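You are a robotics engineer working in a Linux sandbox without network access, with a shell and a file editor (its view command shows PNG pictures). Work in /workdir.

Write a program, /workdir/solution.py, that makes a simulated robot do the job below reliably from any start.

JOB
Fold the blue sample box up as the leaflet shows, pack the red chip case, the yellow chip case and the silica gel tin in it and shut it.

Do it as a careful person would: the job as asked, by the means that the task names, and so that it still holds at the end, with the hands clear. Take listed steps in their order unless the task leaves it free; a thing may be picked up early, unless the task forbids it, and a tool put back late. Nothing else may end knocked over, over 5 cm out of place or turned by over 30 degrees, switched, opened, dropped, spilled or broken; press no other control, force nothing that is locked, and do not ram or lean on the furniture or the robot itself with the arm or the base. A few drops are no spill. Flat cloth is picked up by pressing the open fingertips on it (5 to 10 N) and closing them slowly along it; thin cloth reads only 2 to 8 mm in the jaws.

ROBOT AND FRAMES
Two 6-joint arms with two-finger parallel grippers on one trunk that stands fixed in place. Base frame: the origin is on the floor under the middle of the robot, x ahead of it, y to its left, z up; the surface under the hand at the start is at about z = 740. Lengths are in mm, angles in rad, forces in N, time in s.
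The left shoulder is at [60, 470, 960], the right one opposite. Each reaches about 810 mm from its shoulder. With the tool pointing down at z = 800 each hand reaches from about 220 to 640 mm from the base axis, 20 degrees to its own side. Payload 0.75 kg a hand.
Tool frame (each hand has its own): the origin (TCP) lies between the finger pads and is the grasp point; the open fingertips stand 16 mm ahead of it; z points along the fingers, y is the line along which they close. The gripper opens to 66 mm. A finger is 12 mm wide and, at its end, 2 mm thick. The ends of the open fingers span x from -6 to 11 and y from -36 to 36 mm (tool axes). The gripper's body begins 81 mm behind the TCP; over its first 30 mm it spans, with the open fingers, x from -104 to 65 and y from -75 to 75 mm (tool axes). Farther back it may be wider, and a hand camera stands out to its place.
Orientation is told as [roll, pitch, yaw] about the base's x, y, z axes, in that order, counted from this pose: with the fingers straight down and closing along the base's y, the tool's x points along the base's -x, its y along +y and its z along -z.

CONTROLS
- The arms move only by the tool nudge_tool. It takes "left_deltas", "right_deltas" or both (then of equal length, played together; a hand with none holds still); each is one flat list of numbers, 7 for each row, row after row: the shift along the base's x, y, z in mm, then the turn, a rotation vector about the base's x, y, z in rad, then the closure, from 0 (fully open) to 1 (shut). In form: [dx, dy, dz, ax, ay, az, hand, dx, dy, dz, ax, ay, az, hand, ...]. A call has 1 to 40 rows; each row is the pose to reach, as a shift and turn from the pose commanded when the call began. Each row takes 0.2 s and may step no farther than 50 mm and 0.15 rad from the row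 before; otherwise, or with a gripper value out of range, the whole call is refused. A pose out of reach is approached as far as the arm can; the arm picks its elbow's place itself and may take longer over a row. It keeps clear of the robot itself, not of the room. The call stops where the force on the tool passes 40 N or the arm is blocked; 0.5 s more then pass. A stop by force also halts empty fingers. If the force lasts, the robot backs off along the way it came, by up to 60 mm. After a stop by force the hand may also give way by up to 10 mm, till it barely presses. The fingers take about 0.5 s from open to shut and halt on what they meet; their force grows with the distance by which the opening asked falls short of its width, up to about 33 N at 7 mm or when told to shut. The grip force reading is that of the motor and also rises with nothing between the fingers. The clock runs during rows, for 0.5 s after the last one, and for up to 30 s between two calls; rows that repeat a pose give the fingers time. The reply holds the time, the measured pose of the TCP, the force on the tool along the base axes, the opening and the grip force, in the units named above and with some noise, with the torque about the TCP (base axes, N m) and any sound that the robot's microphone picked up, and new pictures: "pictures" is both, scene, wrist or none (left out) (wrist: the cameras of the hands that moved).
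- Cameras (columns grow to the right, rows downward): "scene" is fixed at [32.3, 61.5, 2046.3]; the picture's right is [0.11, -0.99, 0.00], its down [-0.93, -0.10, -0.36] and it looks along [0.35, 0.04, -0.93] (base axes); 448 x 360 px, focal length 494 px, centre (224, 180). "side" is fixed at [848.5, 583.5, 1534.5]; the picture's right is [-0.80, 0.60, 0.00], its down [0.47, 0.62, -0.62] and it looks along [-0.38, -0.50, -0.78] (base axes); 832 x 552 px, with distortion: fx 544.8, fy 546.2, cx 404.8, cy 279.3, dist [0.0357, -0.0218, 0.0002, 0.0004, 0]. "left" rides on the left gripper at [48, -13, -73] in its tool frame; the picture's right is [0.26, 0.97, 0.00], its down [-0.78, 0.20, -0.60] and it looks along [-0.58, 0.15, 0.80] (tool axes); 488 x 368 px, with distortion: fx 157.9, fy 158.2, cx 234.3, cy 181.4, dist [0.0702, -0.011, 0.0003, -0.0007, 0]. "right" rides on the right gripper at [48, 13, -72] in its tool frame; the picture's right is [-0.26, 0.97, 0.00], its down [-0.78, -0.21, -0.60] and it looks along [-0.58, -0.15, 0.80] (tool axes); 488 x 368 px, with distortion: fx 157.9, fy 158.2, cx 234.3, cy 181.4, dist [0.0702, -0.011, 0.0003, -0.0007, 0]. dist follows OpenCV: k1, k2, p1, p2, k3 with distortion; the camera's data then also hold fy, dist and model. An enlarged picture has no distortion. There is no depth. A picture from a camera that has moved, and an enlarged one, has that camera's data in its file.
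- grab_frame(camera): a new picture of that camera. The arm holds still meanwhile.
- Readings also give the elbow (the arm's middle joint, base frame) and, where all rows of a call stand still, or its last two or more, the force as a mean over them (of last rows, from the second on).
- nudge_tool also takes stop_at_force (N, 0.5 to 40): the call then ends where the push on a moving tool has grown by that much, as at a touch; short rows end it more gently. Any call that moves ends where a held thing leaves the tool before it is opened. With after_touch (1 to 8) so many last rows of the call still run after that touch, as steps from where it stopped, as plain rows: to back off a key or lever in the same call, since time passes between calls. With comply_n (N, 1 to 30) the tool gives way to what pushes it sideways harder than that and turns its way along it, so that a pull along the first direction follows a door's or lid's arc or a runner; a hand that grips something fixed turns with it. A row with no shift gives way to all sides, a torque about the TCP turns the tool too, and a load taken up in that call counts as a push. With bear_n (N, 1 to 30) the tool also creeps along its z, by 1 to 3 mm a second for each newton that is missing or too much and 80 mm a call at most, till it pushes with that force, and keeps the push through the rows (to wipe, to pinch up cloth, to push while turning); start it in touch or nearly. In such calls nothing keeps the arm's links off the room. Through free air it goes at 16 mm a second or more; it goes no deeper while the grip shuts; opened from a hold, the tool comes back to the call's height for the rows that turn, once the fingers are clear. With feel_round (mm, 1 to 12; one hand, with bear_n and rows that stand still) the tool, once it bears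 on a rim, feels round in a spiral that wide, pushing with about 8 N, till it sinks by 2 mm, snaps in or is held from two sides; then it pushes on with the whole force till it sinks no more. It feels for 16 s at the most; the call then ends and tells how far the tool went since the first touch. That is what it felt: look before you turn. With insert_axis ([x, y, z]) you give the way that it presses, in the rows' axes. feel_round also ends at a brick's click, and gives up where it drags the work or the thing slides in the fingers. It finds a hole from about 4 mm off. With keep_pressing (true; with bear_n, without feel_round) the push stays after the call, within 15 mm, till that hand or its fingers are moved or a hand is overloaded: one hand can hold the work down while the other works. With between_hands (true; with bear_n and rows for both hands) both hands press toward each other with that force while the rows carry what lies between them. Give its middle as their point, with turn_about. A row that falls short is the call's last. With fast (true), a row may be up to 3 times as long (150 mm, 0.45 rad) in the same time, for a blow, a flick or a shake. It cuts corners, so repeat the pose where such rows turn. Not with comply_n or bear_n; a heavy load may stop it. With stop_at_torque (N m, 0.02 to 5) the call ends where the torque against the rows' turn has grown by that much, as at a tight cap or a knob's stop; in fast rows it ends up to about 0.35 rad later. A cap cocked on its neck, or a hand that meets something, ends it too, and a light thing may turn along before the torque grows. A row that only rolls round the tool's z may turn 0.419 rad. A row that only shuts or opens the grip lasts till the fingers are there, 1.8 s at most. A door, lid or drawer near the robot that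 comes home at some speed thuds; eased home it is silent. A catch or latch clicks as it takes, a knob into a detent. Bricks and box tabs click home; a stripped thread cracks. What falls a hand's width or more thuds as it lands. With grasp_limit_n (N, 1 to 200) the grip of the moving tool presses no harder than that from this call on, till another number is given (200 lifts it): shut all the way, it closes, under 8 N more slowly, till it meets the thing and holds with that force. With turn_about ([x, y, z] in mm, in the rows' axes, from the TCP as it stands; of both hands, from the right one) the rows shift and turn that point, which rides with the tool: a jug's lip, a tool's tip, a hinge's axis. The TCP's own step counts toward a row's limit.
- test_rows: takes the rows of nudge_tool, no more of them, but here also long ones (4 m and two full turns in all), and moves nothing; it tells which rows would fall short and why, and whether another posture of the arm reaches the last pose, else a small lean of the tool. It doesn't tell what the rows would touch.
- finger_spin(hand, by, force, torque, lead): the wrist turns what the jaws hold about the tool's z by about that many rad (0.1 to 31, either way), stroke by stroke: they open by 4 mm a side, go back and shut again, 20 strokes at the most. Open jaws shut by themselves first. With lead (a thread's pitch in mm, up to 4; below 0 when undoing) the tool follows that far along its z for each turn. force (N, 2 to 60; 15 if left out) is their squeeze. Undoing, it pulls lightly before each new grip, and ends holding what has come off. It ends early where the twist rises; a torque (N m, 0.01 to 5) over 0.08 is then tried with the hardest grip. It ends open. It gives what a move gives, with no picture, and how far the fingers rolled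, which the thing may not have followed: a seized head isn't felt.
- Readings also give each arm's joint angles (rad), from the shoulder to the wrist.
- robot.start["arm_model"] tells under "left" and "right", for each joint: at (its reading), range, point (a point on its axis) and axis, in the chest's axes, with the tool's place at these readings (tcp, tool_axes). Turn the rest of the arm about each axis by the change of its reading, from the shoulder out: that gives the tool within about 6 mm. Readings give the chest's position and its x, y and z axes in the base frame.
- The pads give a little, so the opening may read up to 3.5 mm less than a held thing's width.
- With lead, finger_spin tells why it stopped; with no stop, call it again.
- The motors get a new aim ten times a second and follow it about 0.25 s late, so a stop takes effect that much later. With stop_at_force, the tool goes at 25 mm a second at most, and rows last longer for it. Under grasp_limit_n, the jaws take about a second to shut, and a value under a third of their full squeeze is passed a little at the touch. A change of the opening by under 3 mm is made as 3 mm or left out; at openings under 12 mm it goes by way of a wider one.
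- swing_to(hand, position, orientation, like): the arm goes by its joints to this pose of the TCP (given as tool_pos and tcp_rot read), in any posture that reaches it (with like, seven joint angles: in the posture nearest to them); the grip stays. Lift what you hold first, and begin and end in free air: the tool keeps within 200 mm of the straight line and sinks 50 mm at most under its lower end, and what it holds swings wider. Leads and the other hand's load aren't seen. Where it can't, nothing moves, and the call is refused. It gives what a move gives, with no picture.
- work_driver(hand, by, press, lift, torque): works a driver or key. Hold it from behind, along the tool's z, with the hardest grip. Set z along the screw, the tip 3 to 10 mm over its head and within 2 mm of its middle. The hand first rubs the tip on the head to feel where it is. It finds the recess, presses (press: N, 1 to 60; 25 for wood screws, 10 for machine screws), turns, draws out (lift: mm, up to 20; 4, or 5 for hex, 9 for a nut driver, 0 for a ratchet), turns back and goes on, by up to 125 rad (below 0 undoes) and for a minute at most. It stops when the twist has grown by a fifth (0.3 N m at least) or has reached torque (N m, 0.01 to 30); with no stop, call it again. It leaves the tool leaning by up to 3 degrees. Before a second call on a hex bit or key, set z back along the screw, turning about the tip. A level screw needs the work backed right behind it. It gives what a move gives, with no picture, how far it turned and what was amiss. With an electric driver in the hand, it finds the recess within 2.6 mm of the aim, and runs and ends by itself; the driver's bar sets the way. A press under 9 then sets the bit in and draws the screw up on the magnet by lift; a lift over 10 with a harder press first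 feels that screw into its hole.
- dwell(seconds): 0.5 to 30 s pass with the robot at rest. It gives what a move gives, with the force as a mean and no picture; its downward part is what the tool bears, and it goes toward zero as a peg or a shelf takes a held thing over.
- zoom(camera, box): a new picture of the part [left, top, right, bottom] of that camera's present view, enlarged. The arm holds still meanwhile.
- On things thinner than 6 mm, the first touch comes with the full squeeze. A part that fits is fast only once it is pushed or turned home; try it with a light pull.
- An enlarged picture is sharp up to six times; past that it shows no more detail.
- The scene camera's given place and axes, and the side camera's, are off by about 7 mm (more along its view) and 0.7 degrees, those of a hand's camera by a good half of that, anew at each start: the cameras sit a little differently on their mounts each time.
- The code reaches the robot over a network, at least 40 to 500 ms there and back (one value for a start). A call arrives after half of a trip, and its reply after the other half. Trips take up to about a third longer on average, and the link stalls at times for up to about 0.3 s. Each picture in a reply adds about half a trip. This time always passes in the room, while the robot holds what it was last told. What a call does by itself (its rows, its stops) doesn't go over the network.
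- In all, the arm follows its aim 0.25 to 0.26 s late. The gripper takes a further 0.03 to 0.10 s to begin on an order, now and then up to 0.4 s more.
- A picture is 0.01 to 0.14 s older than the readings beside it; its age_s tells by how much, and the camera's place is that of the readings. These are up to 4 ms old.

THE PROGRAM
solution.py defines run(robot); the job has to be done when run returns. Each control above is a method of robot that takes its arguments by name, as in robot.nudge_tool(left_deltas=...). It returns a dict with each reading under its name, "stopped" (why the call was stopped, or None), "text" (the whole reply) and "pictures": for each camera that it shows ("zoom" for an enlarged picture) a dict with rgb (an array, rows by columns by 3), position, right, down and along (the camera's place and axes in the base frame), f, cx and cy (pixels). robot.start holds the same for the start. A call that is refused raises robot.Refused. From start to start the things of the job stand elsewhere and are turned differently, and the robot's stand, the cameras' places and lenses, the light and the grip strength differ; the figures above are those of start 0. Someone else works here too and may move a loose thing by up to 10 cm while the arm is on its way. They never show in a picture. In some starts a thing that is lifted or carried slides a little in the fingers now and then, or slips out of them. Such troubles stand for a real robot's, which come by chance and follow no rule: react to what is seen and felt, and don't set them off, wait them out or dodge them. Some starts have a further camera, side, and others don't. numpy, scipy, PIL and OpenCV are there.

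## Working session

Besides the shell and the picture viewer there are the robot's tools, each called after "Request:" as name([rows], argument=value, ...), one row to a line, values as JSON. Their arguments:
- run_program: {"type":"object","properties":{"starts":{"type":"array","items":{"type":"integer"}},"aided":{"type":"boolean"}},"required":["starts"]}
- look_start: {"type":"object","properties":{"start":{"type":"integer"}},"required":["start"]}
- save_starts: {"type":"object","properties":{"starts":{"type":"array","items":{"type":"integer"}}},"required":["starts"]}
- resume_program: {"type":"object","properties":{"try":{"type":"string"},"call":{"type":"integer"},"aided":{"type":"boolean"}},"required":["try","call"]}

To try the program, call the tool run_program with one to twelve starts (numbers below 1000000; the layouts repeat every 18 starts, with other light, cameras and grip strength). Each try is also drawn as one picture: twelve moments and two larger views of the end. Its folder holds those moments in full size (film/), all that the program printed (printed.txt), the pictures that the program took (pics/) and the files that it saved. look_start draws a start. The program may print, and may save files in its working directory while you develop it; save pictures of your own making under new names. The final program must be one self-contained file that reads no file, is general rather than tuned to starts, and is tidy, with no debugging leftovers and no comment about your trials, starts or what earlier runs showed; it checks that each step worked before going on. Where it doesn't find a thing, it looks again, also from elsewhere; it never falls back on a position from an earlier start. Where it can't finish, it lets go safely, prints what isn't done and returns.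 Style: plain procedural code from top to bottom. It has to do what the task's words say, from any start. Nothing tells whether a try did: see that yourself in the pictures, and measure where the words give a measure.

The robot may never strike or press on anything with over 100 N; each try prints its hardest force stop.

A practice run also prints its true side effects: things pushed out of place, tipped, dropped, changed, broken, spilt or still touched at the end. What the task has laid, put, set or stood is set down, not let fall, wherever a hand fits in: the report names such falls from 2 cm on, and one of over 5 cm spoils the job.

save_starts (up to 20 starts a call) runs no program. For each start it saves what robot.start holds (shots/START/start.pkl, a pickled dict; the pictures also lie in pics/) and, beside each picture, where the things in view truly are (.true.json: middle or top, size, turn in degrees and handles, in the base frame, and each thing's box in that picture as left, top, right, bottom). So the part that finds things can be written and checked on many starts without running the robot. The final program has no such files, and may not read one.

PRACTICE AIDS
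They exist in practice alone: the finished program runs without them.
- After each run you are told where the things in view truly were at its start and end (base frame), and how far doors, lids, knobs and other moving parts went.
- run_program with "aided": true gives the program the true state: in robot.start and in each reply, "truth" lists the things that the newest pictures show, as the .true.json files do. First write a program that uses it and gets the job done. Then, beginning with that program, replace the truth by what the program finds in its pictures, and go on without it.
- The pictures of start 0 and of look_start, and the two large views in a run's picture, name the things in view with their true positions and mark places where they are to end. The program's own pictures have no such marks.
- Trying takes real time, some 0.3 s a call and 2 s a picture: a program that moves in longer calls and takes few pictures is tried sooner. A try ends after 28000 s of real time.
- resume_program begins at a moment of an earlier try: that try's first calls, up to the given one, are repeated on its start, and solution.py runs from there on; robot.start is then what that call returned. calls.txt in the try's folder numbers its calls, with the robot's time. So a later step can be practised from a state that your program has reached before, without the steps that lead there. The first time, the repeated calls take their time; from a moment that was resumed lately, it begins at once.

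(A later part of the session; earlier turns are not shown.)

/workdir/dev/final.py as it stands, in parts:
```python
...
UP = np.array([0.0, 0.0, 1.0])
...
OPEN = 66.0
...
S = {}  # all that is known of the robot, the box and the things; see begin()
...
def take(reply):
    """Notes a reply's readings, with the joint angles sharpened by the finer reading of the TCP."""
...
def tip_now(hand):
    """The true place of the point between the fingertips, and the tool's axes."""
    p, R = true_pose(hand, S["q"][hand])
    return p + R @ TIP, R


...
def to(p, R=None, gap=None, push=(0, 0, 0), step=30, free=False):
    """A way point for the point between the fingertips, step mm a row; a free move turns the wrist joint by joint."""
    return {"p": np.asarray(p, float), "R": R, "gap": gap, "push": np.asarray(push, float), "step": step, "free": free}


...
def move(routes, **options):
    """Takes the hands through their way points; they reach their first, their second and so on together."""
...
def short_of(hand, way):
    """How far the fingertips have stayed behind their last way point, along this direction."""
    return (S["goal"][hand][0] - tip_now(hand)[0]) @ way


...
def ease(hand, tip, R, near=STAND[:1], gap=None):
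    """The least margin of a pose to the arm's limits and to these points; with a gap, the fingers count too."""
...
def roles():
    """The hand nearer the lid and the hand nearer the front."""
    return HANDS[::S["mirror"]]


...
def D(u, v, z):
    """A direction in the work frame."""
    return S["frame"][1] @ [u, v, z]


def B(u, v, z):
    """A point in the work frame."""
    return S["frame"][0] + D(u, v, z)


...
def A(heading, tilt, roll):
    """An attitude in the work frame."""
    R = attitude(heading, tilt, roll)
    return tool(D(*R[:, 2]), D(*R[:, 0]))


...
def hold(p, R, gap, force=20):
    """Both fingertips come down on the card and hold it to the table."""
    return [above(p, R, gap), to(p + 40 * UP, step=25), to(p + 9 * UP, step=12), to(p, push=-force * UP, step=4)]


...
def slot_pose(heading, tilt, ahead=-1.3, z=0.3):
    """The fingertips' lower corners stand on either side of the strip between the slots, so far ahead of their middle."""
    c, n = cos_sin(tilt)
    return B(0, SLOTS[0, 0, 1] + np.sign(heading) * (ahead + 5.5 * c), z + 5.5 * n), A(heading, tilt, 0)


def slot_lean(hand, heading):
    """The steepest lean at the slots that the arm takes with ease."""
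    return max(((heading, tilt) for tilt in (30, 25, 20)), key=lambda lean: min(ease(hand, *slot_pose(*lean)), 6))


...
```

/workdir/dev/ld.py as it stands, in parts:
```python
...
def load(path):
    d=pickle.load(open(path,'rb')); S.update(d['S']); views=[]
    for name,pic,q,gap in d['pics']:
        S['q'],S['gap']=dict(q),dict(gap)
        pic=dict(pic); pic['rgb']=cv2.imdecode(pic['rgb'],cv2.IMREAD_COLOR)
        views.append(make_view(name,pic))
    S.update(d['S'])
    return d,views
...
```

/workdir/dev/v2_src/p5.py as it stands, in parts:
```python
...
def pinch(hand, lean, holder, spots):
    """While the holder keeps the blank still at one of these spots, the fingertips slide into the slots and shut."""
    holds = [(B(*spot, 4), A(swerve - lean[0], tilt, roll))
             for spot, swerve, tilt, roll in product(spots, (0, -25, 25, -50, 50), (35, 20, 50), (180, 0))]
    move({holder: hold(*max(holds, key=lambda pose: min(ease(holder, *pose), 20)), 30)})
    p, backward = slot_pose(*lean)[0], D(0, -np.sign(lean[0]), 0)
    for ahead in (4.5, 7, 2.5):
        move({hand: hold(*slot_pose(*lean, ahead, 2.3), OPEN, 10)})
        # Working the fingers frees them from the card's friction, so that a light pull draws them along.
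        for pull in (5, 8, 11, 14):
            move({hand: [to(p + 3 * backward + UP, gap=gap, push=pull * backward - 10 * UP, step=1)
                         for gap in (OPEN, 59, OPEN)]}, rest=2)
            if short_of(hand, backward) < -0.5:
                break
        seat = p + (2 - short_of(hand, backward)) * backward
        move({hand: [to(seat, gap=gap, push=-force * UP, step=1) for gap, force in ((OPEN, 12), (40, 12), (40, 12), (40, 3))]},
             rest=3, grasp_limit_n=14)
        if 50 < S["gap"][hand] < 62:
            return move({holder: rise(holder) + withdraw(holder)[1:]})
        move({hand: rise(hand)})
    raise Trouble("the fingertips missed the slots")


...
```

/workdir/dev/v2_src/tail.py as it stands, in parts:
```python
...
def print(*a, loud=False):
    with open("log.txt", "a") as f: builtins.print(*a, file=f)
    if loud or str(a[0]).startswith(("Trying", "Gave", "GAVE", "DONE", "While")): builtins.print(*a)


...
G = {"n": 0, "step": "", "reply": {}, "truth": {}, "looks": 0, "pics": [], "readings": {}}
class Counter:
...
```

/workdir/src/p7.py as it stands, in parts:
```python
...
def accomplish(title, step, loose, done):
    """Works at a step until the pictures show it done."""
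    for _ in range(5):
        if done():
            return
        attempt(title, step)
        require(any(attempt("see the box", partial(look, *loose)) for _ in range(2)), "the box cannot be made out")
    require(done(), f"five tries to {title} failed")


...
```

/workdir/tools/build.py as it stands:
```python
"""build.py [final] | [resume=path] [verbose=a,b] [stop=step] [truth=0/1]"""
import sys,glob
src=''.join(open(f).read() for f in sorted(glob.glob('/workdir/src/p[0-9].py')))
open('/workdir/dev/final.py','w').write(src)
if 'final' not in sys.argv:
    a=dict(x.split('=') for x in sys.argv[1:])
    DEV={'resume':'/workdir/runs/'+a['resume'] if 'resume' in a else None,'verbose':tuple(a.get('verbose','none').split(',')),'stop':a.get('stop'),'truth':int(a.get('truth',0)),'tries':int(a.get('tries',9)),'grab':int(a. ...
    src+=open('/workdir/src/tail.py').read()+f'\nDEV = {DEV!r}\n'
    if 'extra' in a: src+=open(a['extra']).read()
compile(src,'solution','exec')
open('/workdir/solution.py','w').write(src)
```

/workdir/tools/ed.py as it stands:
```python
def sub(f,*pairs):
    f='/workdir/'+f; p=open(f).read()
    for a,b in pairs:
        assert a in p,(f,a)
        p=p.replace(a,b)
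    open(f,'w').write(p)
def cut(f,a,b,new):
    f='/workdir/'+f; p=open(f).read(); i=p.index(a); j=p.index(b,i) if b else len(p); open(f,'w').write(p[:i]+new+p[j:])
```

Request:
run_program(starts=[39,47,25,22,24])

```text
start 39: the program ran to its end; ended at 1117 s after 275 calls; force stops 1, the hardest at 40 N; side effects: none; picture: runs/072_start39/film.png
truly, at the start (base frame, mm): blue sample box middle [362.0, 31.0, 741.0], turned -146.0 degrees; red chip case middle [647.0, -314.0, 749.0], turned -55.0 degrees; blue sample box inside top [363.0, 29.0, 743.0], turned -146.0 degrees; yellow chip case middle [472.0, -381.0, 749.0], turned 63.0 degrees; silica gel tin middle [459.0, 306.0, 748.0], turned -4.0 degrees; blue sample box right back ear middle [336.0, -122.0, 741.0], turned to 0.0 degrees (shut 90.0, open 0.0); blue sample box front wall middle [299.0, 124.0, 741.0], turned to -0.0 degrees (shut 90.0, open 0.0); blue sample box wall top middle [283.0, 148.0, 741.0], turned to -0.0 degrees (shut 90.0, open 0.0); blue sample box right front ear middle [210.0, 64.0, 741.0], turned to -0.0 degrees (shut 90.0, open 0.0); blue sample box right lid wing middle [406.0, -208.0, 741.0], turned to 0.0 degrees (shut 90.0, open 0.0); blue sample box inner wall middle [267.0, 171.0, 741.0], turned to -0.0 degrees (shut 90.0, open 0.0); blue sample box right side middle [273.0, -29.0, 741.0], turned to -0.0 degrees (shut 90.0, open 0.0); blue sample box back wall middle [425.0, -62.0, 741.0], turned to -0.0 degrees (shut 90.0, open 0.0); blue sample box left front ear middle [387.0, 184.0, 741.0], turned to -0.0 degrees (shut 90.0, open 0.0); blue sample box lid middle [485.0, -151.0, 741.0], turned to 0.0 degrees (shut 90.0, open 0.0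); blue sample box left side middle [450.0, 91.0, 741.0], turned to -0.0 degrees (shut 90.0, open 0.0)
truly, at the end (base frame, mm): blue sample box middle [386.0, 24.0, 741.0], turned -165.0 degrees; red chip case middle [425.0, 49.0, 752.0], turned -75.0 degrees; blue sample box inside top [386.0, 22.0, 743.0], turned -165.0 degrees; yellow chip case middle [362.0, 34.0, 752.0], turned 105.0 degrees; silica gel tin middle [400.0, -20.0, 751.0], turned -65.0 degrees; blue sample box wall top middle [364.0, 104.0, 793.0], turned to 80.3 degrees (shut 90.0, open 0.0); blue sample box front wall middle [363.0, 108.0, 767.0], turned to 89.5 degrees (shut 90.0, open 0.0); blue sample box right front ear middle [314.0, 91.0, 767.0], turned to 89.6 degrees (shut 90.0, open 0.0); blue sample box inner wall middle [365.0, 101.0, 768.0], turned to 98.8 degrees (shut 90.0, open 0.0); blue sample box lid flap middle [366.0, 96.0, 768.0], turned to 86.3 degrees (shut 90.0, open 0.0); blue sample box left front ear middle [415.0, 118.0, 767.0], turned to 89.6 degrees (shut 90.0, open 0.0); blue sample box right back ear middle [356.0, -71.0, 767.0], turned to 89.4 degrees (shut 90.0, open 0.0); blue sample box back wall middle [408.0, -61.0, 767.0], turned to 87.6 degrees (shut 90.0, open 0.0); blue sample box lid middle [388.0, 17.0, 791.0], turned to 93.5 degrees (shut 90.0, open 0.0); blue sample box right side middle [307.0, 3.0, 767.0], turned to 89.7 degrees (shut 90.0, open 0.0); blue sample box right lid wing middle [313.0, 0.0, 771.0], turned to 92.7 degrees (shut 90.0, open 0.0)
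truly, parts that move: blue sample box right back ear turns from 90 (shut) to 0 (open) degrees: 0 at the start, -45.5 to 157.1 on the way, 89.4 at the end; blue sample box front wall turns from 90 (shut) to 0 (open) degrees: -0 at the start, -0.2 to 90.5 on the way, 89.5 at the end; blue sample box wall top turns from 90 (shut) to 0 (open) degrees: -0 at the start, -0 to 97.8 on the way, 80.3 at the end; blue sample box right front ear turns from 90 (shut) to 0 (open) degrees: -0 at the start, -45.6 to 157.2 on the way, 89.6 at the end; blue sample box right lid wing turns from 90 (shut) to 0 (open) degrees: 0 at the start, 0 to 172 on the way, 92.7 at the end; blue sample box inner wall turns from 90 (shut) to 0 (open) degrees: -0 at the start, -0 to 109.6 on the way, 98.8 at the end; blue sample box right side turns from 90 (shut) to 0 (open) degrees: -0 at the start, -7.8 to 151.2 on the way, 89.7 at the end; blue sample box back wall turns from 90 (shut) to 0 (open) degrees: -0 at the start, -2.2 to 90.5 on the way, 87.6 at the end
Trying to lay the yellow chip case aside: stopped in row 17 (right hand): the held thing left the tool; the commanded pose is now the measured one.
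Trying to crease the sides: stopped in row 6 (left hand): the force on the tool passed its limit at 40 N (the readings are from after the stop); the commanded pose is now the measured one.
Trying to crease the sides: stopped in row 6 (left hand): the held thing left the tool; the commanded pose is now the measured one.
Trying to crease the sides: stopped in row 8 (left hand): the held thing left the tool; the commanded pose is now the measured one.
The box is folded, packed and shut.

start 47: the program ran to its end; ended at 1252 s after 296 calls; force stops 0; side effects: none; picture: runs/072_start47/film.png
truly, at the start (base frame, mm): blue sample box middle [468.0, 283.0, 741.0], turned 22.0 degrees; red chip case middle [372.0, -82.0, 749.0], turned -97.0 degrees; blue sample box inside top [468.0, 284.0, 743.0], turned 22.0 degrees; yellow chip case middle [503.0, 21.0, 749.0], turned -103.0 degrees; silica gel tin middle [261.0, 147.0, 748.0], turned 49.0 degrees; blue sample box left back ear middle [327.0, 347.0, 741.0], turned to 0.0 degrees (shut 90.0, open 0.0); blue sample box left side middle [369.0, 243.0, 741.0], turned to -0.0 degrees (shut 90.0, open 0.0); blue sample box left front ear middle [411.0, 139.0, 741.0], turned to -0.0 degrees (shut 90.0, open 0.0); blue sample box back wall middle [426.0, 387.0, 741.0], turned to -0.0 degrees (shut 90.0, open 0.0); blue sample box left lid wing middle [296.0, 453.0, 741.0], turned to 0.0 degrees (shut 90.0, open 0.0); blue sample box lid middle [387.0, 486.0, 741.0], turned to 0.0 degrees (shut 90.0, open 0.0); blue sample box front wall middle [510.0, 179.0, 741.0], turned to -0.0 degrees (shut 90.0, open 0.0); blue sample box inner wall middle [531.0, 125.0, 741.0], turned to -0.0 degrees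 (shut 90.0, open 0.0); blue sample box right back ear middle [526.0, 426.0, 741.0], turned to 0.0 degrees (shut 90.0, open 0.0); blue sample box wall top middle [521.0, 152.0, 741.0], turned to -0.0 degrees (shut 90.0, open 0.0); blue sample box right side middle [568.0, 323.0, 741.0], turned to -0.0 degrees (shut 90.0, open 0.0)
truly, at the end (base frame, mm): blue sample box middle [394.0, -24.0, 741.0], turned -14.0 degrees; red chip case middle [355.0, -28.0, 752.0], turned -12.0 degrees; blue sample box inside top [395.0, -22.0, 743.0], turned -14.0 degrees; yellow chip case middle [433.0, -45.0, 752.0], turned -103.0 degrees; silica gel tin middle [408.0, 24.0, 751.0], turned 78.0 degrees; blue sample box wall top middle [373.0, -104.0, 793.0], turned to 80.3 degrees (shut 90.0, open 0.0); blue sample box front wall middle [373.0, -108.0, 767.0], turned to 89.5 degrees (shut 90.0, open 0.0); blue sample box left front ear middle [323.0, -91.0, 767.0], turned to 89.6 degrees (shut 90.0, open 0.0); blue sample box inner wall middle [374.0, -101.0, 768.0], turned to 98.8 degrees (shut 90.0, open 0.0); blue sample box lid flap middle [376.0, -96.0, 765.0], turned to 85.1 degrees (shut 90.0, open 0.0); blue sample box right front ear middle [424.0, -117.0, 767.0], turned to 89.6 degrees (shut 90.0, open 0.0); blue sample box left back ear middle [364.0, 70.0, 767.0], turned to 89.5 degrees (shut 90.0, open 0.0); blue sample box back wall middle [416.0, 61.0, 767.0], turned to 87.7 degrees (shut 90.0, open 0.0); blue sample box lid middle [396.0, -17.0, 789.0], turned to 94.6 degrees (shut 90.0, open 0.0); blue sample box left side middle [315.0, -3.0, 767.0], turned to 90.2 degrees (shut 90.0, open 0.0); blue sample box left lid wing middle [321.0, 0.0, 769.0], turned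 to 92.1 degrees (shut 90.0, open 0.0)
truly, parts that move: blue sample box left back ear turns from 90 (shut) to 0 (open) degrees: 0 at the start, -43.3 to 157 on the way, 89.5 at the end; blue sample box left side turns from 90 (shut) to 0 (open) degrees: -0 at the start, -8.5 to 150.6 on the way, 90.2 at the end; blue sample box left front ear turns from 90 (shut) to 0 (open) degrees: -0 at the start, -43.4 to 161.5 on the way, 89.6 at the end; blue sample box back wall turns from 90 (shut) to 0 (open) degrees: -0 at the start, -2.1 to 90.5 on the way, 87.7 at the end; blue sample box left lid wing turns from 90 (shut) to 0 (open) degrees: 0 at the start, 0 to 171.9 on the way, 92.1 at the end; blue sample box lid turns from 90 (shut) to 0 (open) degrees: 0 at the start, -1.3 to 94.7 on the way, 94.6 at the end; blue sample box front wall turns from 90 (shut) to 0 (open) degrees: -0 at the start, -0 to 90.6 on the way, 89.5 at the end; blue sample box inner wall turns from 90 (shut) to 0 (open) degrees: -0 at the start, -0 to 109.3 on the way, 98.8 at the end
Trying to crease the sides: the fingertips missed the slots.
The box is folded, packed and shut.

start 25: the program ran to its end; ended at 939 s after 219 calls; force stops 0; side effects: none; picture: runs/072_start25/film.png
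truly, at the start (base frame, mm): blue sample box middle [415.0, -55.0, 741.0], turned 22.0 degrees; red chip case middle [303.0, -304.0, 749.0], turned -44.0 degrees; blue sample box inside top [415.0, -53.0, 743.0], turned 22.0 degrees; yellow chip case middle [710.0, -318.0, 749.0], turned 164.0 degrees; silica gel tin middle [553.0, 307.0, 748.0], turned 36.0 degrees; blue sample box lid middle [334.0, 149.0, 741.0], turned to 0.0 degrees (shut 90.0, open 0.0); blue sample box back wall middle [374.0, 50.0, 741.0], turned to -0.0 degrees (shut 90.0, open 0.0); blue sample box left lid wing middle [243.0, 116.0, 741.0], turned to 0.0 degrees (shut 90.0, open 0.0); blue sample box left back ear middle [275.0, 10.0, 741.0], turned to 0.0 degrees (shut 90.0, open 0.0); blue sample box right lid wing middle [423.0, 188.0, 741.0], turned to 0.0 degrees (shut 90.0, open 0.0); blue sample box left front ear middle [358.0, -199.0, 741.0], turned to -0.0 degrees (shut 90.0, open 0.0); blue sample box right back ear middle [473.0, 89.0, 741.0], turned to 0.0 degrees (shut 90.0, open 0.0); blue sample box lid flap middle [296.0, 244.0, 741.0], turned to 0.0 degrees (shut 90.0, open 0.0); blue sample box front wall middle [457.0, -159.0, 741.0], turned to -0.0 degrees (shut 90.0, open 0.0); blue sample box wall top middle [468.0, -186.0, 741.0], turned to -0.0 degrees (shut 90.0, open 0.0); blue sample box left side middle [316.0, -94.0, 741.0], turned to -0.0 degrees (shut 90.0, open 0.0)
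truly, at the end (base frame, mm): blue sample box middle [383.0, -28.0, 741.0], turned -15.0 degrees; red chip case middle [347.0, -31.0, 752.0], turned 76.0 degrees; blue sample box inside top [384.0, -27.0, 743.0], turned -15.0 degrees; yellow chip case middle [400.0, -45.0, 752.0], turned -15.0 degrees; silica gel tin middle [396.0, 21.0, 751.0], turned 118.0 degrees; blue sample box wall top middle [362.0, -109.0, 793.0], turned to 80.5 degrees (shut 90.0, open 0.0); blue sample box front wall middle [361.0, -112.0, 767.0], turned to 89.5 degrees (shut 90.0, open 0.0); blue sample box inner wall middle [363.0, -105.0, 768.0], turned to 98.6 degrees (shut 90.0, open 0.0); blue sample box left front ear middle [311.0, -96.0, 767.0], turned to 89.6 degrees (shut 90.0, open 0.0); blue sample box right front ear middle [413.0, -122.0, 767.0], turned to 89.6 degrees (shut 90.0, open 0.0); blue sample box lid flap middle [364.0, -101.0, 765.0], turned to 85.1 degrees (shut 90.0, open 0.0); blue sample box left back ear middle [353.0, 66.0, 767.0], turned to 89.5 degrees (shut 90.0, open 0.0); blue sample box back wall middle [405.0, 57.0, 767.0], turned to 87.7 degrees (shut 90.0, open 0.0); blue sample box lid middle [385.0, -21.0, 789.0], turned to 94.6 degrees (shut 90.0, open 0.0); blue sample box left side middle [304.0, -7.0, 767.0], turned to 89.9 degrees (shut 90.0, open 0.0); blue sample box left lid wing middle [310.0, -4.0, 769.0], turned to 90.0 degrees (shut 90.0, open 0.0)
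truly, parts that move: blue sample box lid turns from 90 (shut) to 0 (open) degrees: 0 at the start, -1.3 to 94.7 on the way, 94.6 at the end; blue sample box back wall turns from 90 (shut) to 0 (open) degrees: -0 at the start, -2.1 to 90.5 on the way, 87.7 at the end; blue sample box left lid wing turns from 90 (shut) to 0 (open) degrees: 0 at the start, 0 to 169.8 on the way, 90 at the end; blue sample box left back ear turns from 90 (shut) to 0 (open) degrees: 0 at the start, -26.3 to 158.2 on the way, 89.5 at the end; blue sample box right lid wing turns from 90 (shut) to 0 (open) degrees: 0 at the start, 0 to 172 on the way, 91.1 at the end; blue sample box left front ear turns from 90 (shut) to 0 (open) degrees: -0 at the start, -26.4 to 155.7 on the way, 89.6 at the end; blue sample box right back ear turns from 90 (shut) to 0 (open) degrees: 0 at the start, -28.8 to 158.3 on the way, 89.7 at the end; blue sample box lid flap turns from 90 (shut) to 0 (open) degrees: 0 at the start, 0 to 135.7 on the way, 85.1 at the end
The box is folded, packed and shut.

start 22: the program ran to its end; ended at 936 s after 207 calls; force stops 0; side effects: none; picture: runs/072_start22/film.png
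truly, at the start (base frame, mm): blue sample box middle [391.0, -35.0, 741.0], turned 144.0 degrees; red chip case middle [571.0, -501.0, 749.0], turned -6.0 degrees; blue sample box inside top [390.0, -36.0, 743.0], turned 144.0 degrees; yellow chip case middle [511.0, -419.0, 749.0], turned -12.0 degrees; silica gel tin middle [407.0, 371.0, 748.0], turned 132.0 degrees; blue sample box left lid wing middle [340.0, -272.0, 741.0], turned to 0.0 degrees (shut 90.0, open 0.0); blue sample box lid middle [263.0, -213.0, 741.0], turned to 0.0 degrees (shut 90.0, open 0.0); blue sample box right side middle [304.0, 28.0, 741.0], turned to 0.0 degrees (shut 90.0, open 0.0); blue sample box left back ear middle [413.0, -188.0, 741.0], turned to 0.0 degrees (shut 90.0, open 0.0); blue sample box back wall middle [326.0, -126.0, 741.0], turned to -0.0 degrees (shut 90.0, open 0.0); blue sample box right front ear middle [370.0, 119.0, 741.0], turned to -0.0 degrees (shut 90.0, open 0.0); blue sample box lid flap middle [204.0, -296.0, 741.0], turned to 0.0 degrees (shut 90.0, open 0.0); blue sample box right back ear middle [239.0, -63.0, 741.0], turned to 0.0 degrees (shut 90.0, open 0.0); blue sample box right lid wing middle [183.0, -159.0, 741.0], turned to 0.0 degrees (shut 90.0, open 0.0); blue sample box front wall middle [457.0, 57.0, 741.0], turned to -0.0 degrees (shut 90.0, open 0.0); blue sample box left side middle [478.0, -97.0, 741.0], turned to -0.0 degrees (shut 90.0, open 0.0)
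truly, at the end (base frame, mm): blue sample box middle [391.0, 34.0, 741.0], turned -166.0 degrees; red chip case middle [430.0, 57.0, 752.0], turned 14.0 degrees; blue sample box inside top [391.0, 32.0, 743.0], turned -166.0 degrees; yellow chip case middle [370.0, 44.0, 752.0], turned 14.0 degrees; silica gel tin middle [405.0, -15.0, 751.0], turned 101.0 degrees; blue sample box wall top middle [370.0, 115.0, 793.0], turned to 79.4 degrees (shut 90.0, open 0.0); blue sample box front wall middle [370.0, 118.0, 767.0], turned to 89.5 degrees (shut 90.0, open 0.0); blue sample box right front ear middle [320.0, 102.0, 767.0], turned to 89.6 degrees (shut 90.0, open 0.0); blue sample box inner wall middle [371.0, 111.0, 769.0], turned to 99.6 degrees (shut 90.0, open 0.0); blue sample box left front ear middle [421.0, 127.0, 767.0], turned to 89.6 degrees (shut 90.0, open 0.0); blue sample box lid flap middle [372.0, 107.0, 765.0], turned to 85.2 degrees (shut 90.0, open 0.0); blue sample box right back ear middle [360.0, -60.0, 767.0], turned to 89.5 degrees (shut 90.0, open 0.0); blue sample box back wall middle [412.0, -51.0, 767.0], turned to 87.7 degrees (shut 90.0, open 0.0); blue sample box lid middle [392.0, 27.0, 789.0], turned to 94.6 degrees (shut 90.0, open 0.0); blue sample box right side middle [312.0, 14.0, 767.0], turned to 89.7 degrees (shut 90.0, open 0.0); blue sample box right lid wing middle [318.0, 11.0, 769.0], turned to 92.7 degrees (shut 90.0, open 0.0)
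truly, parts that move: blue sample box left lid wing turns from 90 (shut) to 0 (open) degrees: 0 at the start, 0 to 172 on the way, 91.5 at the end; blue sample box lid turns from 90 (shut) to 0 (open) degrees: 0 at the start, -1.4 to 94.7 on the way, 94.6 at the end; blue sample box right side turns from 90 (shut) to 0 (open) degrees: 0 at the start, -8.7 to 147.8 on the way, 89.7 at the end; blue sample box left back ear turns from 90 (shut) to 0 (open) degrees: 0 at the start, -25.8 to 159.5 on the way, 89.6 at the end; blue sample box back wall turns from 90 (shut) to 0 (open) degrees: -0 at the start, -2.2 to 90.5 on the way, 87.7 at the end; blue sample box right front ear turns from 90 (shut) to 0 (open) degrees: -0 at the start, -31.8 to 157.1 on the way, 89.6 at the end; blue sample box lid flap turns from 90 (shut) to 0 (open) degrees: 0 at the start, 0 to 137.4 on the way, 85.2 at the end; blue sample box right back ear turns from 90 (shut) to 0 (open) degrees: 0 at the start, -31.7 to 160.9 on the way, 89.5 at the end
The box is folded, packed and shut.

start 24: the program ran to its end; ended at 908 s after 219 calls; force stops 0; side effects: none; picture: runs/072_start24/film.png
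truly, at the start (base frame, mm): blue sample box middle [426.0, 66.0, 741.0], turned 24.0 degrees; red chip case middle [435.0, -211.0, 749.0], turned -78.0 degrees; blue sample box inside top [426.0, 67.0, 743.0], turned 24.0 degrees; yellow chip case middle [642.0, -210.0, 749.0], turned 94.0 degrees; silica gel tin middle [541.0, 435.0, 748.0], turned -28.0 degrees; blue sample box back wall middle [380.0, 168.0, 741.0], turned to -0.0 degrees (shut 90.0, open 0.0); blue sample box lid middle [337.0, 266.0, 741.0], turned to 0.0 degrees (shut 90.0, open 0.0); blue sample box right back ear middle [478.0, 212.0, 741.0], turned to 0.0 degrees (shut 90.0, open 0.0); blue sample box left back ear middle [283.0, 124.0, 741.0], turned to 0.0 degrees (shut 90.0, open 0.0); blue sample box right lid wing middle [424.0, 308.0, 741.0], turned to 0.0 degrees (shut 90.0, open 0.0); blue sample box left lid wing middle [247.0, 229.0, 741.0], turned to 0.0 degrees (shut 90.0, open 0.0); blue sample box right side middle [524.0, 110.0, 741.0], turned to -0.0 degrees (shut 90.0, open 0.0); blue sample box lid flap middle [295.0, 359.0, 741.0], turned to 0.0 degrees (shut 90.0, open 0.0); blue sample box left side middle [329.0, 22.0, 741.0], turned to -0.0 degrees (shut 90.0, open 0.0); blue sample box left front ear middle [375.0, -81.0, 741.0], turned to -0.0 degrees (shut 90.0, open 0.0); blue sample box front wall middle [472.0, -37.0, 741.0], turned to -0.0 degrees (shut 90.0, open 0.0)
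truly, at the end (base frame, mm): blue sample box middle [390.0, -27.0, 741.0], turned -15.0 degrees; red chip case middle [349.0, -31.0, 752.0], turned 75.0 degrees; blue sample box inside top [390.0, -25.0, 743.0], turned -15.0 degrees; yellow chip case middle [421.0, -46.0, 752.0], turned -105.0 degrees; silica gel tin middle [401.0, 22.0, 751.0], turned 47.0 degrees; blue sample box wall top middle [368.0, -108.0, 793.0], turned to 80.0 degrees (shut 90.0, open 0.0); blue sample box front wall middle [368.0, -111.0, 767.0], turned to 89.5 degrees (shut 90.0, open 0.0); blue sample box inner wall middle [369.0, -104.0, 769.0], turned to 99.1 degrees (shut 90.0, open 0.0); blue sample box left front ear middle [318.0, -94.0, 767.0], turned to 89.6 degrees (shut 90.0, open 0.0); blue sample box lid flap middle [371.0, -100.0, 769.0], turned to 86.5 degrees (shut 90.0, open 0.0); blue sample box right front ear middle [419.0, -121.0, 767.0], turned to 89.6 degrees (shut 90.0, open 0.0); blue sample box left back ear middle [360.0, 67.0, 767.0], turned to 89.5 degrees (shut 90.0, open 0.0); blue sample box back wall middle [413.0, 58.0, 767.0], turned to 87.6 degrees (shut 90.0, open 0.0); blue sample box lid middle [392.0, -20.0, 791.0], turned to 93.3 degrees (shut 90.0, open 0.0); blue sample box left lid wing middle [317.0, -3.0, 771.0], turned to 92.1 degrees (shut 90.0, open 0.0); blue sample box left side middle [311.0, -6.0, 767.0], turned to 89.8 degrees (shut 90.0, open 0.0)
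truly, parts that move: blue sample box back wall turns from 90 (shut) to 0 (open) degrees: -0 at the start, -2.1 to 90.5 on the way, 87.6 at the end; blue sample box lid turns from 90 (shut) to 0 (open) degrees: 0 at the start, -1.2 to 93.4 on the way, 93.3 at the end; blue sample box right back ear turns from 90 (shut) to 0 (open) degrees: 0 at the start, -28.6 to 155.3 on the way, 89.4 at the end; blue sample box left back ear turns from 90 (shut) to 0 (open) degrees: 0 at the start, -30.9 to 160.6 on the way, 89.5 at the end; blue sample box right lid wing turns from 90 (shut) to 0 (open) degrees: 0 at the start, 0 to 172 on the way, 91.9 at the end; blue sample box left lid wing turns from 90 (shut) to 0 (open) degrees: 0 at the start, 0 to 172 on the way, 92.1 at the end; blue sample box right side turns from 90 (shut) to 0 (open) degrees: -0 at the start, -0 to 147.3 on the way, 89.6 at the end; blue sample box lid flap turns from 90 (shut) to 0 (open) degrees: 0 at the start, 0 to 135.8 on the way, 86.5 at the end
The box is folded, packed and shut.
```

```bash
cd /workdir; cp solution.py dev/v2_solution.py; cp -r src dev/v2_src; sed -n 22,110p runs/072_start39/calls.txt | awk '{printf "%s:%s%s  ", $1,$2,($4=="nudge_tool"?"":"("$4")")}'; echo; ls runs/072_start39/pics | grep png | sed -n 28,60p | tr '\n' ' '; ls runs/072_start39/film
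```

```text
22:68.9  23:72.2  24:76.2  25:80.8  26:82.0  27:83.5  28:86.0  29:88.4  30:92.5  31:92.7(zoom)  32:98.6  33:103.6  34:106.9  35:110.8  36:115.4  37:117.9  38:119.9  39:122.9  40:127.0  41:127.2(zoom)  42:136.3  43:141.6  44:145.2  45:147.5  46:149.9  47:152.5  48:154.2  49:155.4  50:156.6  51:159.0  52:162.0  53:168.5  54:168.7(zoom)  55:178.3  56:183.5  57:187.3  58:189.6  59:191.6  60:193.8  61:203.4  62:211.6  63:214.1  64:216.3  65:217.6  66:218.8  67:221.4  68:223.8  69:227.6  70:227.8(zoom)  71:237.2  72:242.7  73:246.1  74:248.5  75:251.1  76:254.3  77:264.2  78:272.2  79:274.7  80:276.5  81:284.2  82:287.0  83:289.2  84:290.4  85:293.2  86:296.0  87:303.9  88:304.1(zoom)  89:305.3(zoom)  90:314.6  91:320.9  92:324.1  93:327.3  94:330.4  95:333.4  96:343.2  97:351.0  98:353.4  99:355.9  100:363.8  101:366.8  102:370.3  103:374.5  104:378.2  105:383.2  106:388.3  107:394.4  108:394.6(zoom)  109:403.3  110:409.9  
026_left.png 026_right.png 027_zoom.png 028_zoom.png 029_right.png 041_left.png 041_right.png 042_zoom.png 043_right.png 045_right.png 053_right.png 055_left.png 055_right.png 056_zoom.png 071_left.png 071_right.png 073_zoom.png 092_left.png 092_right.png 093_zoom.png 114_left.png 114_right.png 116_zoom.png 117_zoom.png 139_left.png 139_right.png 140_zoom.png 158_left.png 158_right.png 159_zoom.png 165_left.png 165_right.png 166_zoom.png 00_0s.png
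01_34s.png
02_76s.png
03_123s.png
04_169s.png
05_243s.png
06_321s.png
07_460s.png
08_583s.png
09_813s.png
10_955s.png
11_1117s.png
```

```bash
cd /workdir; cat > dev/x_close.py <<'E'

def run(robot):
    G["all"] = {}
    d = pickle.load(open(DEV["resume"], "rb")); S.update(d["S"]); G.update(d["G"]); S["robot"] = Counter(robot); take(robot.start)
    holder, hand = roles(); lean = slot_lean(hand, 90)
    print("lean", lean, [round(ease(hand, *slot_pose(90, t))) for t in (30, 25, 20)])
    holds = [(B(*spot, 4), A(swerve - lean[0], tilt, roll))
             for spot, swerve, tilt, roll in product(((0, 110), (0, 250)), (0, -25, 25, -50, 50), (35, 20, 50), (180, 0))]
    move({holder: hold(*max(holds, key=lambda pose: min(ease(holder, *pose), 20)), 30)})
    p, backward = slot_pose(*lean)[0], D(0, -np.sign(lean[0]), 0)
    move({hand: hold(*slot_pose(*lean, 4.5, 2.3), OPEN, 10)})
    for pull in (5, 8):
        move({hand: [to(p + 3 * backward + UP, gap=gap, push=pull * backward - 10 * UP, step=1) for gap in (OPEN, 59, OPEN)]}, rest=2)
    seat = p + (2 - short_of(hand, backward)) * backward
    for force in (12, 7, 4) * 6:
        t0, res = G["readings"]["time"], "ok"
        try:
            move({hand: [to(seat, gap=g, push=-force * UP, step=1) for g in (OPEN, 40, 40)]}, rest=3, grasp_limit_n=14)
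            move({hand: [to(seat, push=-force * UP, step=1)]}, rest=15)
        except Trouble as e:
            res = str(e)[:40]
        r = G["readings"]
        print(force, res, round(r["time"] - t0, 1), S["gap"][hand], r[hand + "_ft_force"], r[hand + "_ft_torque"], (tip_now(hand)[0] - seat) @ S["frame"][1])
        try: move({hand: [to(seat, gap=OPEN, push=-4 * UP, step=1)]}, rest=2)
        except Trouble as e: print("  open", str(e)[:40])
E
python3 tools/build.py resume=068_start21/cp_crease_sides.pkl extra=dev/x_close.py grab=0
```

```text
(no output)
```

Request:
resume_program(try="068_start21", call=21)

```text
start 21: the program ran to its end; ended at 247 s after 57 calls; force stops 4, the hardest at 40 N; side effects: flat box is still touched; flat box back is still touched; picture: runs/073_start21/film.png
truly, at the start (base frame, mm): blue sample box middle [362.0, 31.0, 741.0], turned -146.0 degrees; red chip case middle [647.0, -314.0, 749.0], turned -55.0 degrees; blue sample box inside top [363.0, 29.0, 743.0], turned -146.0 degrees; yellow chip case middle [472.0, -381.0, 749.0], turned 63.0 degrees; silica gel tin middle [459.0, 306.0, 748.0], turned -4.0 degrees; blue sample box right lid wing middle [406.0, -208.0, 741.0], turned to 0.0 degrees (shut 90.0, open 0.0); blue sample box lid flap middle [542.0, -236.0, 741.0], turned to 0.0 degrees (shut 90.0, open 0.0); blue sample box front wall middle [299.0, 124.0, 741.0], turned to -0.0 degrees (shut 90.0, open 0.0); blue sample box lid middle [485.0, -151.0, 741.0], turned to 0.0 degrees (shut 90.0, open 0.0); blue sample box wall top middle [283.0, 148.0, 741.0], turned to -0.0 degrees (shut 90.0, open 0.0); blue sample box left side middle [450.0, 91.0, 741.0], turned to -0.0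 degrees (shut 90.0, open 0.0); blue sample box left front ear middle [387.0, 184.0, 741.0], turned to -0.0 degrees (shut 90.0, open 0.0); blue sample box inner wall middle [267.0, 171.0, 741.0], turned to -0.0 degrees (shut 90.0, open 0.0); blue sample box right side middle [273.0, -29.0, 741.0], turned to -0.0 degrees (shut 90.0, open 0.0); blue sample box right front ear middle [210.0, 64.0, 741.0], turned to -0.0 degrees (shut 90.0, open 0.0); blue sample box right back ear middle [336.0, -122.0, 741.0], turned to 0.0 degrees (shut 90.0, open 0.0)
truly, at the end (base frame, mm): blue sample box middle [360.0, 32.0, 741.0], turned -144.0 degrees; red chip case middle [647.0, -314.0, 749.0], turned -55.0 degrees; blue sample box inside top [361.0, 31.0, 743.0], turned -144.0 degrees; yellow chip case middle [472.0, -381.0, 749.0], turned 63.0 degrees; silica gel tin middle [459.0, 306.0, 748.0], turned -4.0 degrees; blue sample box back wall middle [426.0, -59.0, 741.0], turned to -0.0 degrees (shut 90.0, open 0.0); blue sample box front wall middle [294.0, 123.0, 742.0], turned to 0.0 degrees (shut 90.0, open 0.0); blue sample box wall top middle [277.0, 146.0, 742.0], turned to -0.0 degrees (shut 90.0, open 0.0); blue sample box inner wall middle [260.0, 169.0, 742.0], turned to -0.0 degrees (shut 90.0, open 0.0); blue sample box lid middle [489.0, -145.0, 741.0], turned to 0.0 degrees (shut 90.0, open 0.0); blue sample box right back ear middle [339.0, -121.0, 742.0], turned to -0.0 degrees (shut 90.0, open 0.0); blue sample box left front ear middle [380.0, 186.0, 742.0], turned to 0.0 degrees (shut 90.0, open 0.0); blue sample box left back ear middle [512.0, 4.0, 742.0], turned to 0.0 degrees (shut 90.0, open 0.0); blue sample box right front ear middle [207.0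, 60.0, 742.0], turned to 0.0 degrees (shut 90.0, open 0.0); blue sample box left side middle [447.0, 95.0, 742.0], turned to 0.0 degrees (shut 90.0, open 0.0); blue sample box right side middle [273.0, -31.0, 742.0], turned to 0.0 degrees (shut 90.0, open 0.0)
truly, parts that move: blue sample box right lid wing turns from 90 (shut) to 0 (open) degrees: 0 at the start, 0 to 0 on the way, 0 at the end; blue sample box lid flap turns from 90 (shut) to 0 (open) degrees: 0 at the start, 0 to 0 on the way, -0 at the end; blue sample box front wall turns from 90 (shut) to 0 (open) degrees: -0 at the start, -0 to -0 on the way, 0 at the end; blue sample box lid turns from 90 (shut) to 0 (open) degrees: 0 at the start, 0 to 0.1 on the way, 0 at the end; blue sample box wall top turns from 90 (shut) to 0 (open) degrees: -0 at the start, -0 to -0 on the way, -0 at the end; blue sample box left side turns from 90 (shut) to 0 (open) degrees: -0 at the start, -0 to -0 on the way, 0 at the end; blue sample box left front ear turns from 90 (shut) to 0 (open) degrees: -0 at the start, -0 to -0 on the way, 0 at the end; blue sample box inner wall turns from 90 (shut) to 0 (open) degrees: -0 at the start, -0 to -0 on the way, -0 at the end
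```

```bash
cd /workdir; grep -v STOP runs/073_start21/log.txt | cut -c1-170; python3 tools/build.py final
```

```text
lean (90, 20) [-13, -1, 12]
12 stopped in row 6 (left hand): the force  10.1 51.9 [-1.7, 3.2, 11.5] [0.3, -0.22, 0.08] [ 3.  -0.1  0.7]
7 ok 8.4 51.7 [0.6, 1.2, 7.5] [-0.15, -0.07, 0.04] [3.5 0.  0.4]
4 ok 8.6 51.7 [0.5, -0.7, 2.8] [-0.11, -0.07, -0.01] [1.7 0.7 0.5]
12 stopped in row 3 (left hand): the force  4.8 51.7 [-1.4, 0.5, 2.2] [-0.11, 0.13, 0.0] [-0.7  0.1  0.3]
7 ok 6.8 51.7 [-0.4, -0.5, 7.1] [0.03, 0.1, -0.01] [-0.6  0.3  0.5]
4 ok 7.8 51.7 [0.2, 0.7, 2.3] [-0.2, 0.04, 0.03] [-1.6  0.6  0.6]
12 stopped in row 7 (left hand): the force  5.4 51.7 [-0.1, 0.5, 2.0] [-0.14, 0.13, -0.06] [-3.7  0.4  0.3]
7 ok 7.6 51.7 [-1.2, 0.2, 7.1] [0.16, -0.27, 0.15] [-2.8 -0.4  0.4]
4 ok 8.4 51.7 [0.1, 1.6, 10.4] [-0.16, 0.5, -0.15] [-0.8  0.2  0.4]
12 stopped in row 8 (left hand): the force  4.6 51.7 [-1.0, 1.1, 2.3] [-0.18, 0.04, -0.01] [-2.3  0.2  0.4]
7 ok 7.1 51.7 [0.7, -1.0, 6.6] [-0.24, 0.05, 0.02] [-1.2 -0.1  0.3]
4 ok 12.2 51.7 [0.3, -1.2, 4.2] [0.1, -0.07, 0.05] [-0.7  0.4  0.3]
12 ok 7.7 51.7 [-0.7, 0.9, 10.7] [-0.01, -0.25, 0.04] [-0.2  0.2 -0. ]
7 ok 7.5 51.7 [-0.2, 0.8, 7.6] [0.11, -0.01, 0.05] [0.5 0.4 0.5]
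4 ok 7.2 51.7 [-1.4, 1.5, 7.2] [0.02, -0.23, 0.11] [1.2 0.2 0.5]
12 ok 8.6 51.7 [1.1, -0.2, 9.1] [-0.13, -0.17, 0.01] [2.1 0.1 0.3]
7 ok 7.1 51.7 [0.8, 0.1, 7.3] [0.05, 0.12, -0.03] [1.2 0.  0.5]
4 ok 8.2 51.7 [-0.1, -0.1, 6.7] [-0.02, 0.28, 0.0] [-0.6  0.4  0.2]
```

```bash
cd /workdir; PYTHONPATH=tools python3 - <<'E'
from ed import *
cut('src/p5.py','    p, backward = slot_pose(*lean)[0]','        if 50 < S["gap"][hand] < 62:','''    backward, across = D(0, -np.sign(lean[0]), 0), D(1, 0, 0)
    for ahead, shift in ((4.5, 0), (7, 0), (4.5, 4), (4.5, -4), (2.5, 0)):
        p, R = slot_pose(*lean, ahead, 2.3)
        move({hand: hold(p + shift * across, R, OPEN, 10)})
        p = slot_pose(*lean, -4.3, 1.3)[0] + shift * across
        # Working the fingers frees them from the card's friction, so that a light pull draws them along.
        for pull in (5, 8, 11, 14):
            move({hand: [to(p, gap=gap, push=pull * backward - 10 * UP, step=1) for gap in (OPEN, 59, OPEN)]}, rest=2)
            if short_of(hand, backward) < -0.5:
                break
        seat = tip_now(hand)[0] - backward + short_of(hand, across) * across
        closing = ((OPEN, 6), (40, 6), (40, 6), (40, 3))
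        move({hand: [to(seat, gap=gap, push=-force * UP, step=1) for gap, force in closing]}, rest=3, grasp_limit_n=14)
''')
sub('src/p7.py',('for _ in range(5):\n        if done()','for _ in range(8):\n        if done()'),('five tries to','eight tries to'))
E
sed -n '/^def pinch/,/^def fetch_blank/p' src/p5.py; python3 tools/build.py verbose=crease_sides stop=press_sides grab=0 digits=1
```

```text
def pinch(hand, lean, holder, spots):
    """While the holder keeps the blank still at one of these spots, the fingertips slide into the slots and shut."""
    holds = [(B(*spot, 4), A(swerve - lean[0], tilt, roll))
             for spot, swerve, tilt, roll in product(spots, (0, -25, 25, -50, 50), (35, 20, 50), (180, 0))]
    move({holder: hold(*max(holds, key=lambda pose: min(ease(holder, *pose), 20)), 30)})
    backward, across = D(0, -np.sign(lean[0]), 0), D(1, 0, 0)
    for ahead, shift in ((4.5, 0), (7, 0), (4.5, 4), (4.5, -4), (2.5, 0)):
        p, R = slot_pose(*lean, ahead, 2.3)
        move({hand: hold(p + shift * across, R, OPEN, 10)})
        p = slot_pose(*lean, -4.3, 1.3)[0] + shift * across
        # Working the fingers frees them from the card's friction, so that a light pull draws them along.
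        for pull in (5, 8, 11, 14):
            move({hand: [to(p, gap=gap, push=pull * backward - 10 * UP, step=1) for gap in (OPEN, 59, OPEN)]}, rest=2)
            if short_of(hand, backward) < -0.5:
                break
        seat = tip_now(hand)[0] - backward + short_of(hand, across) * across
        closing = ((OPEN, 6), (40, 6), (40, 6), (40, 3))
        move({hand: [to(seat, gap=gap, push=-force * UP, step=1) for gap, force in closing]}, rest=3, grasp_limit_n=14)
        if 50 < S["gap"][hand] < 62:
            return move({holder: rise(holder) + withdraw(holder)[1:]})
        move({hand: rise(hand)})
    raise Trouble("the fingertips missed the slots")


def fetch_blank():
```

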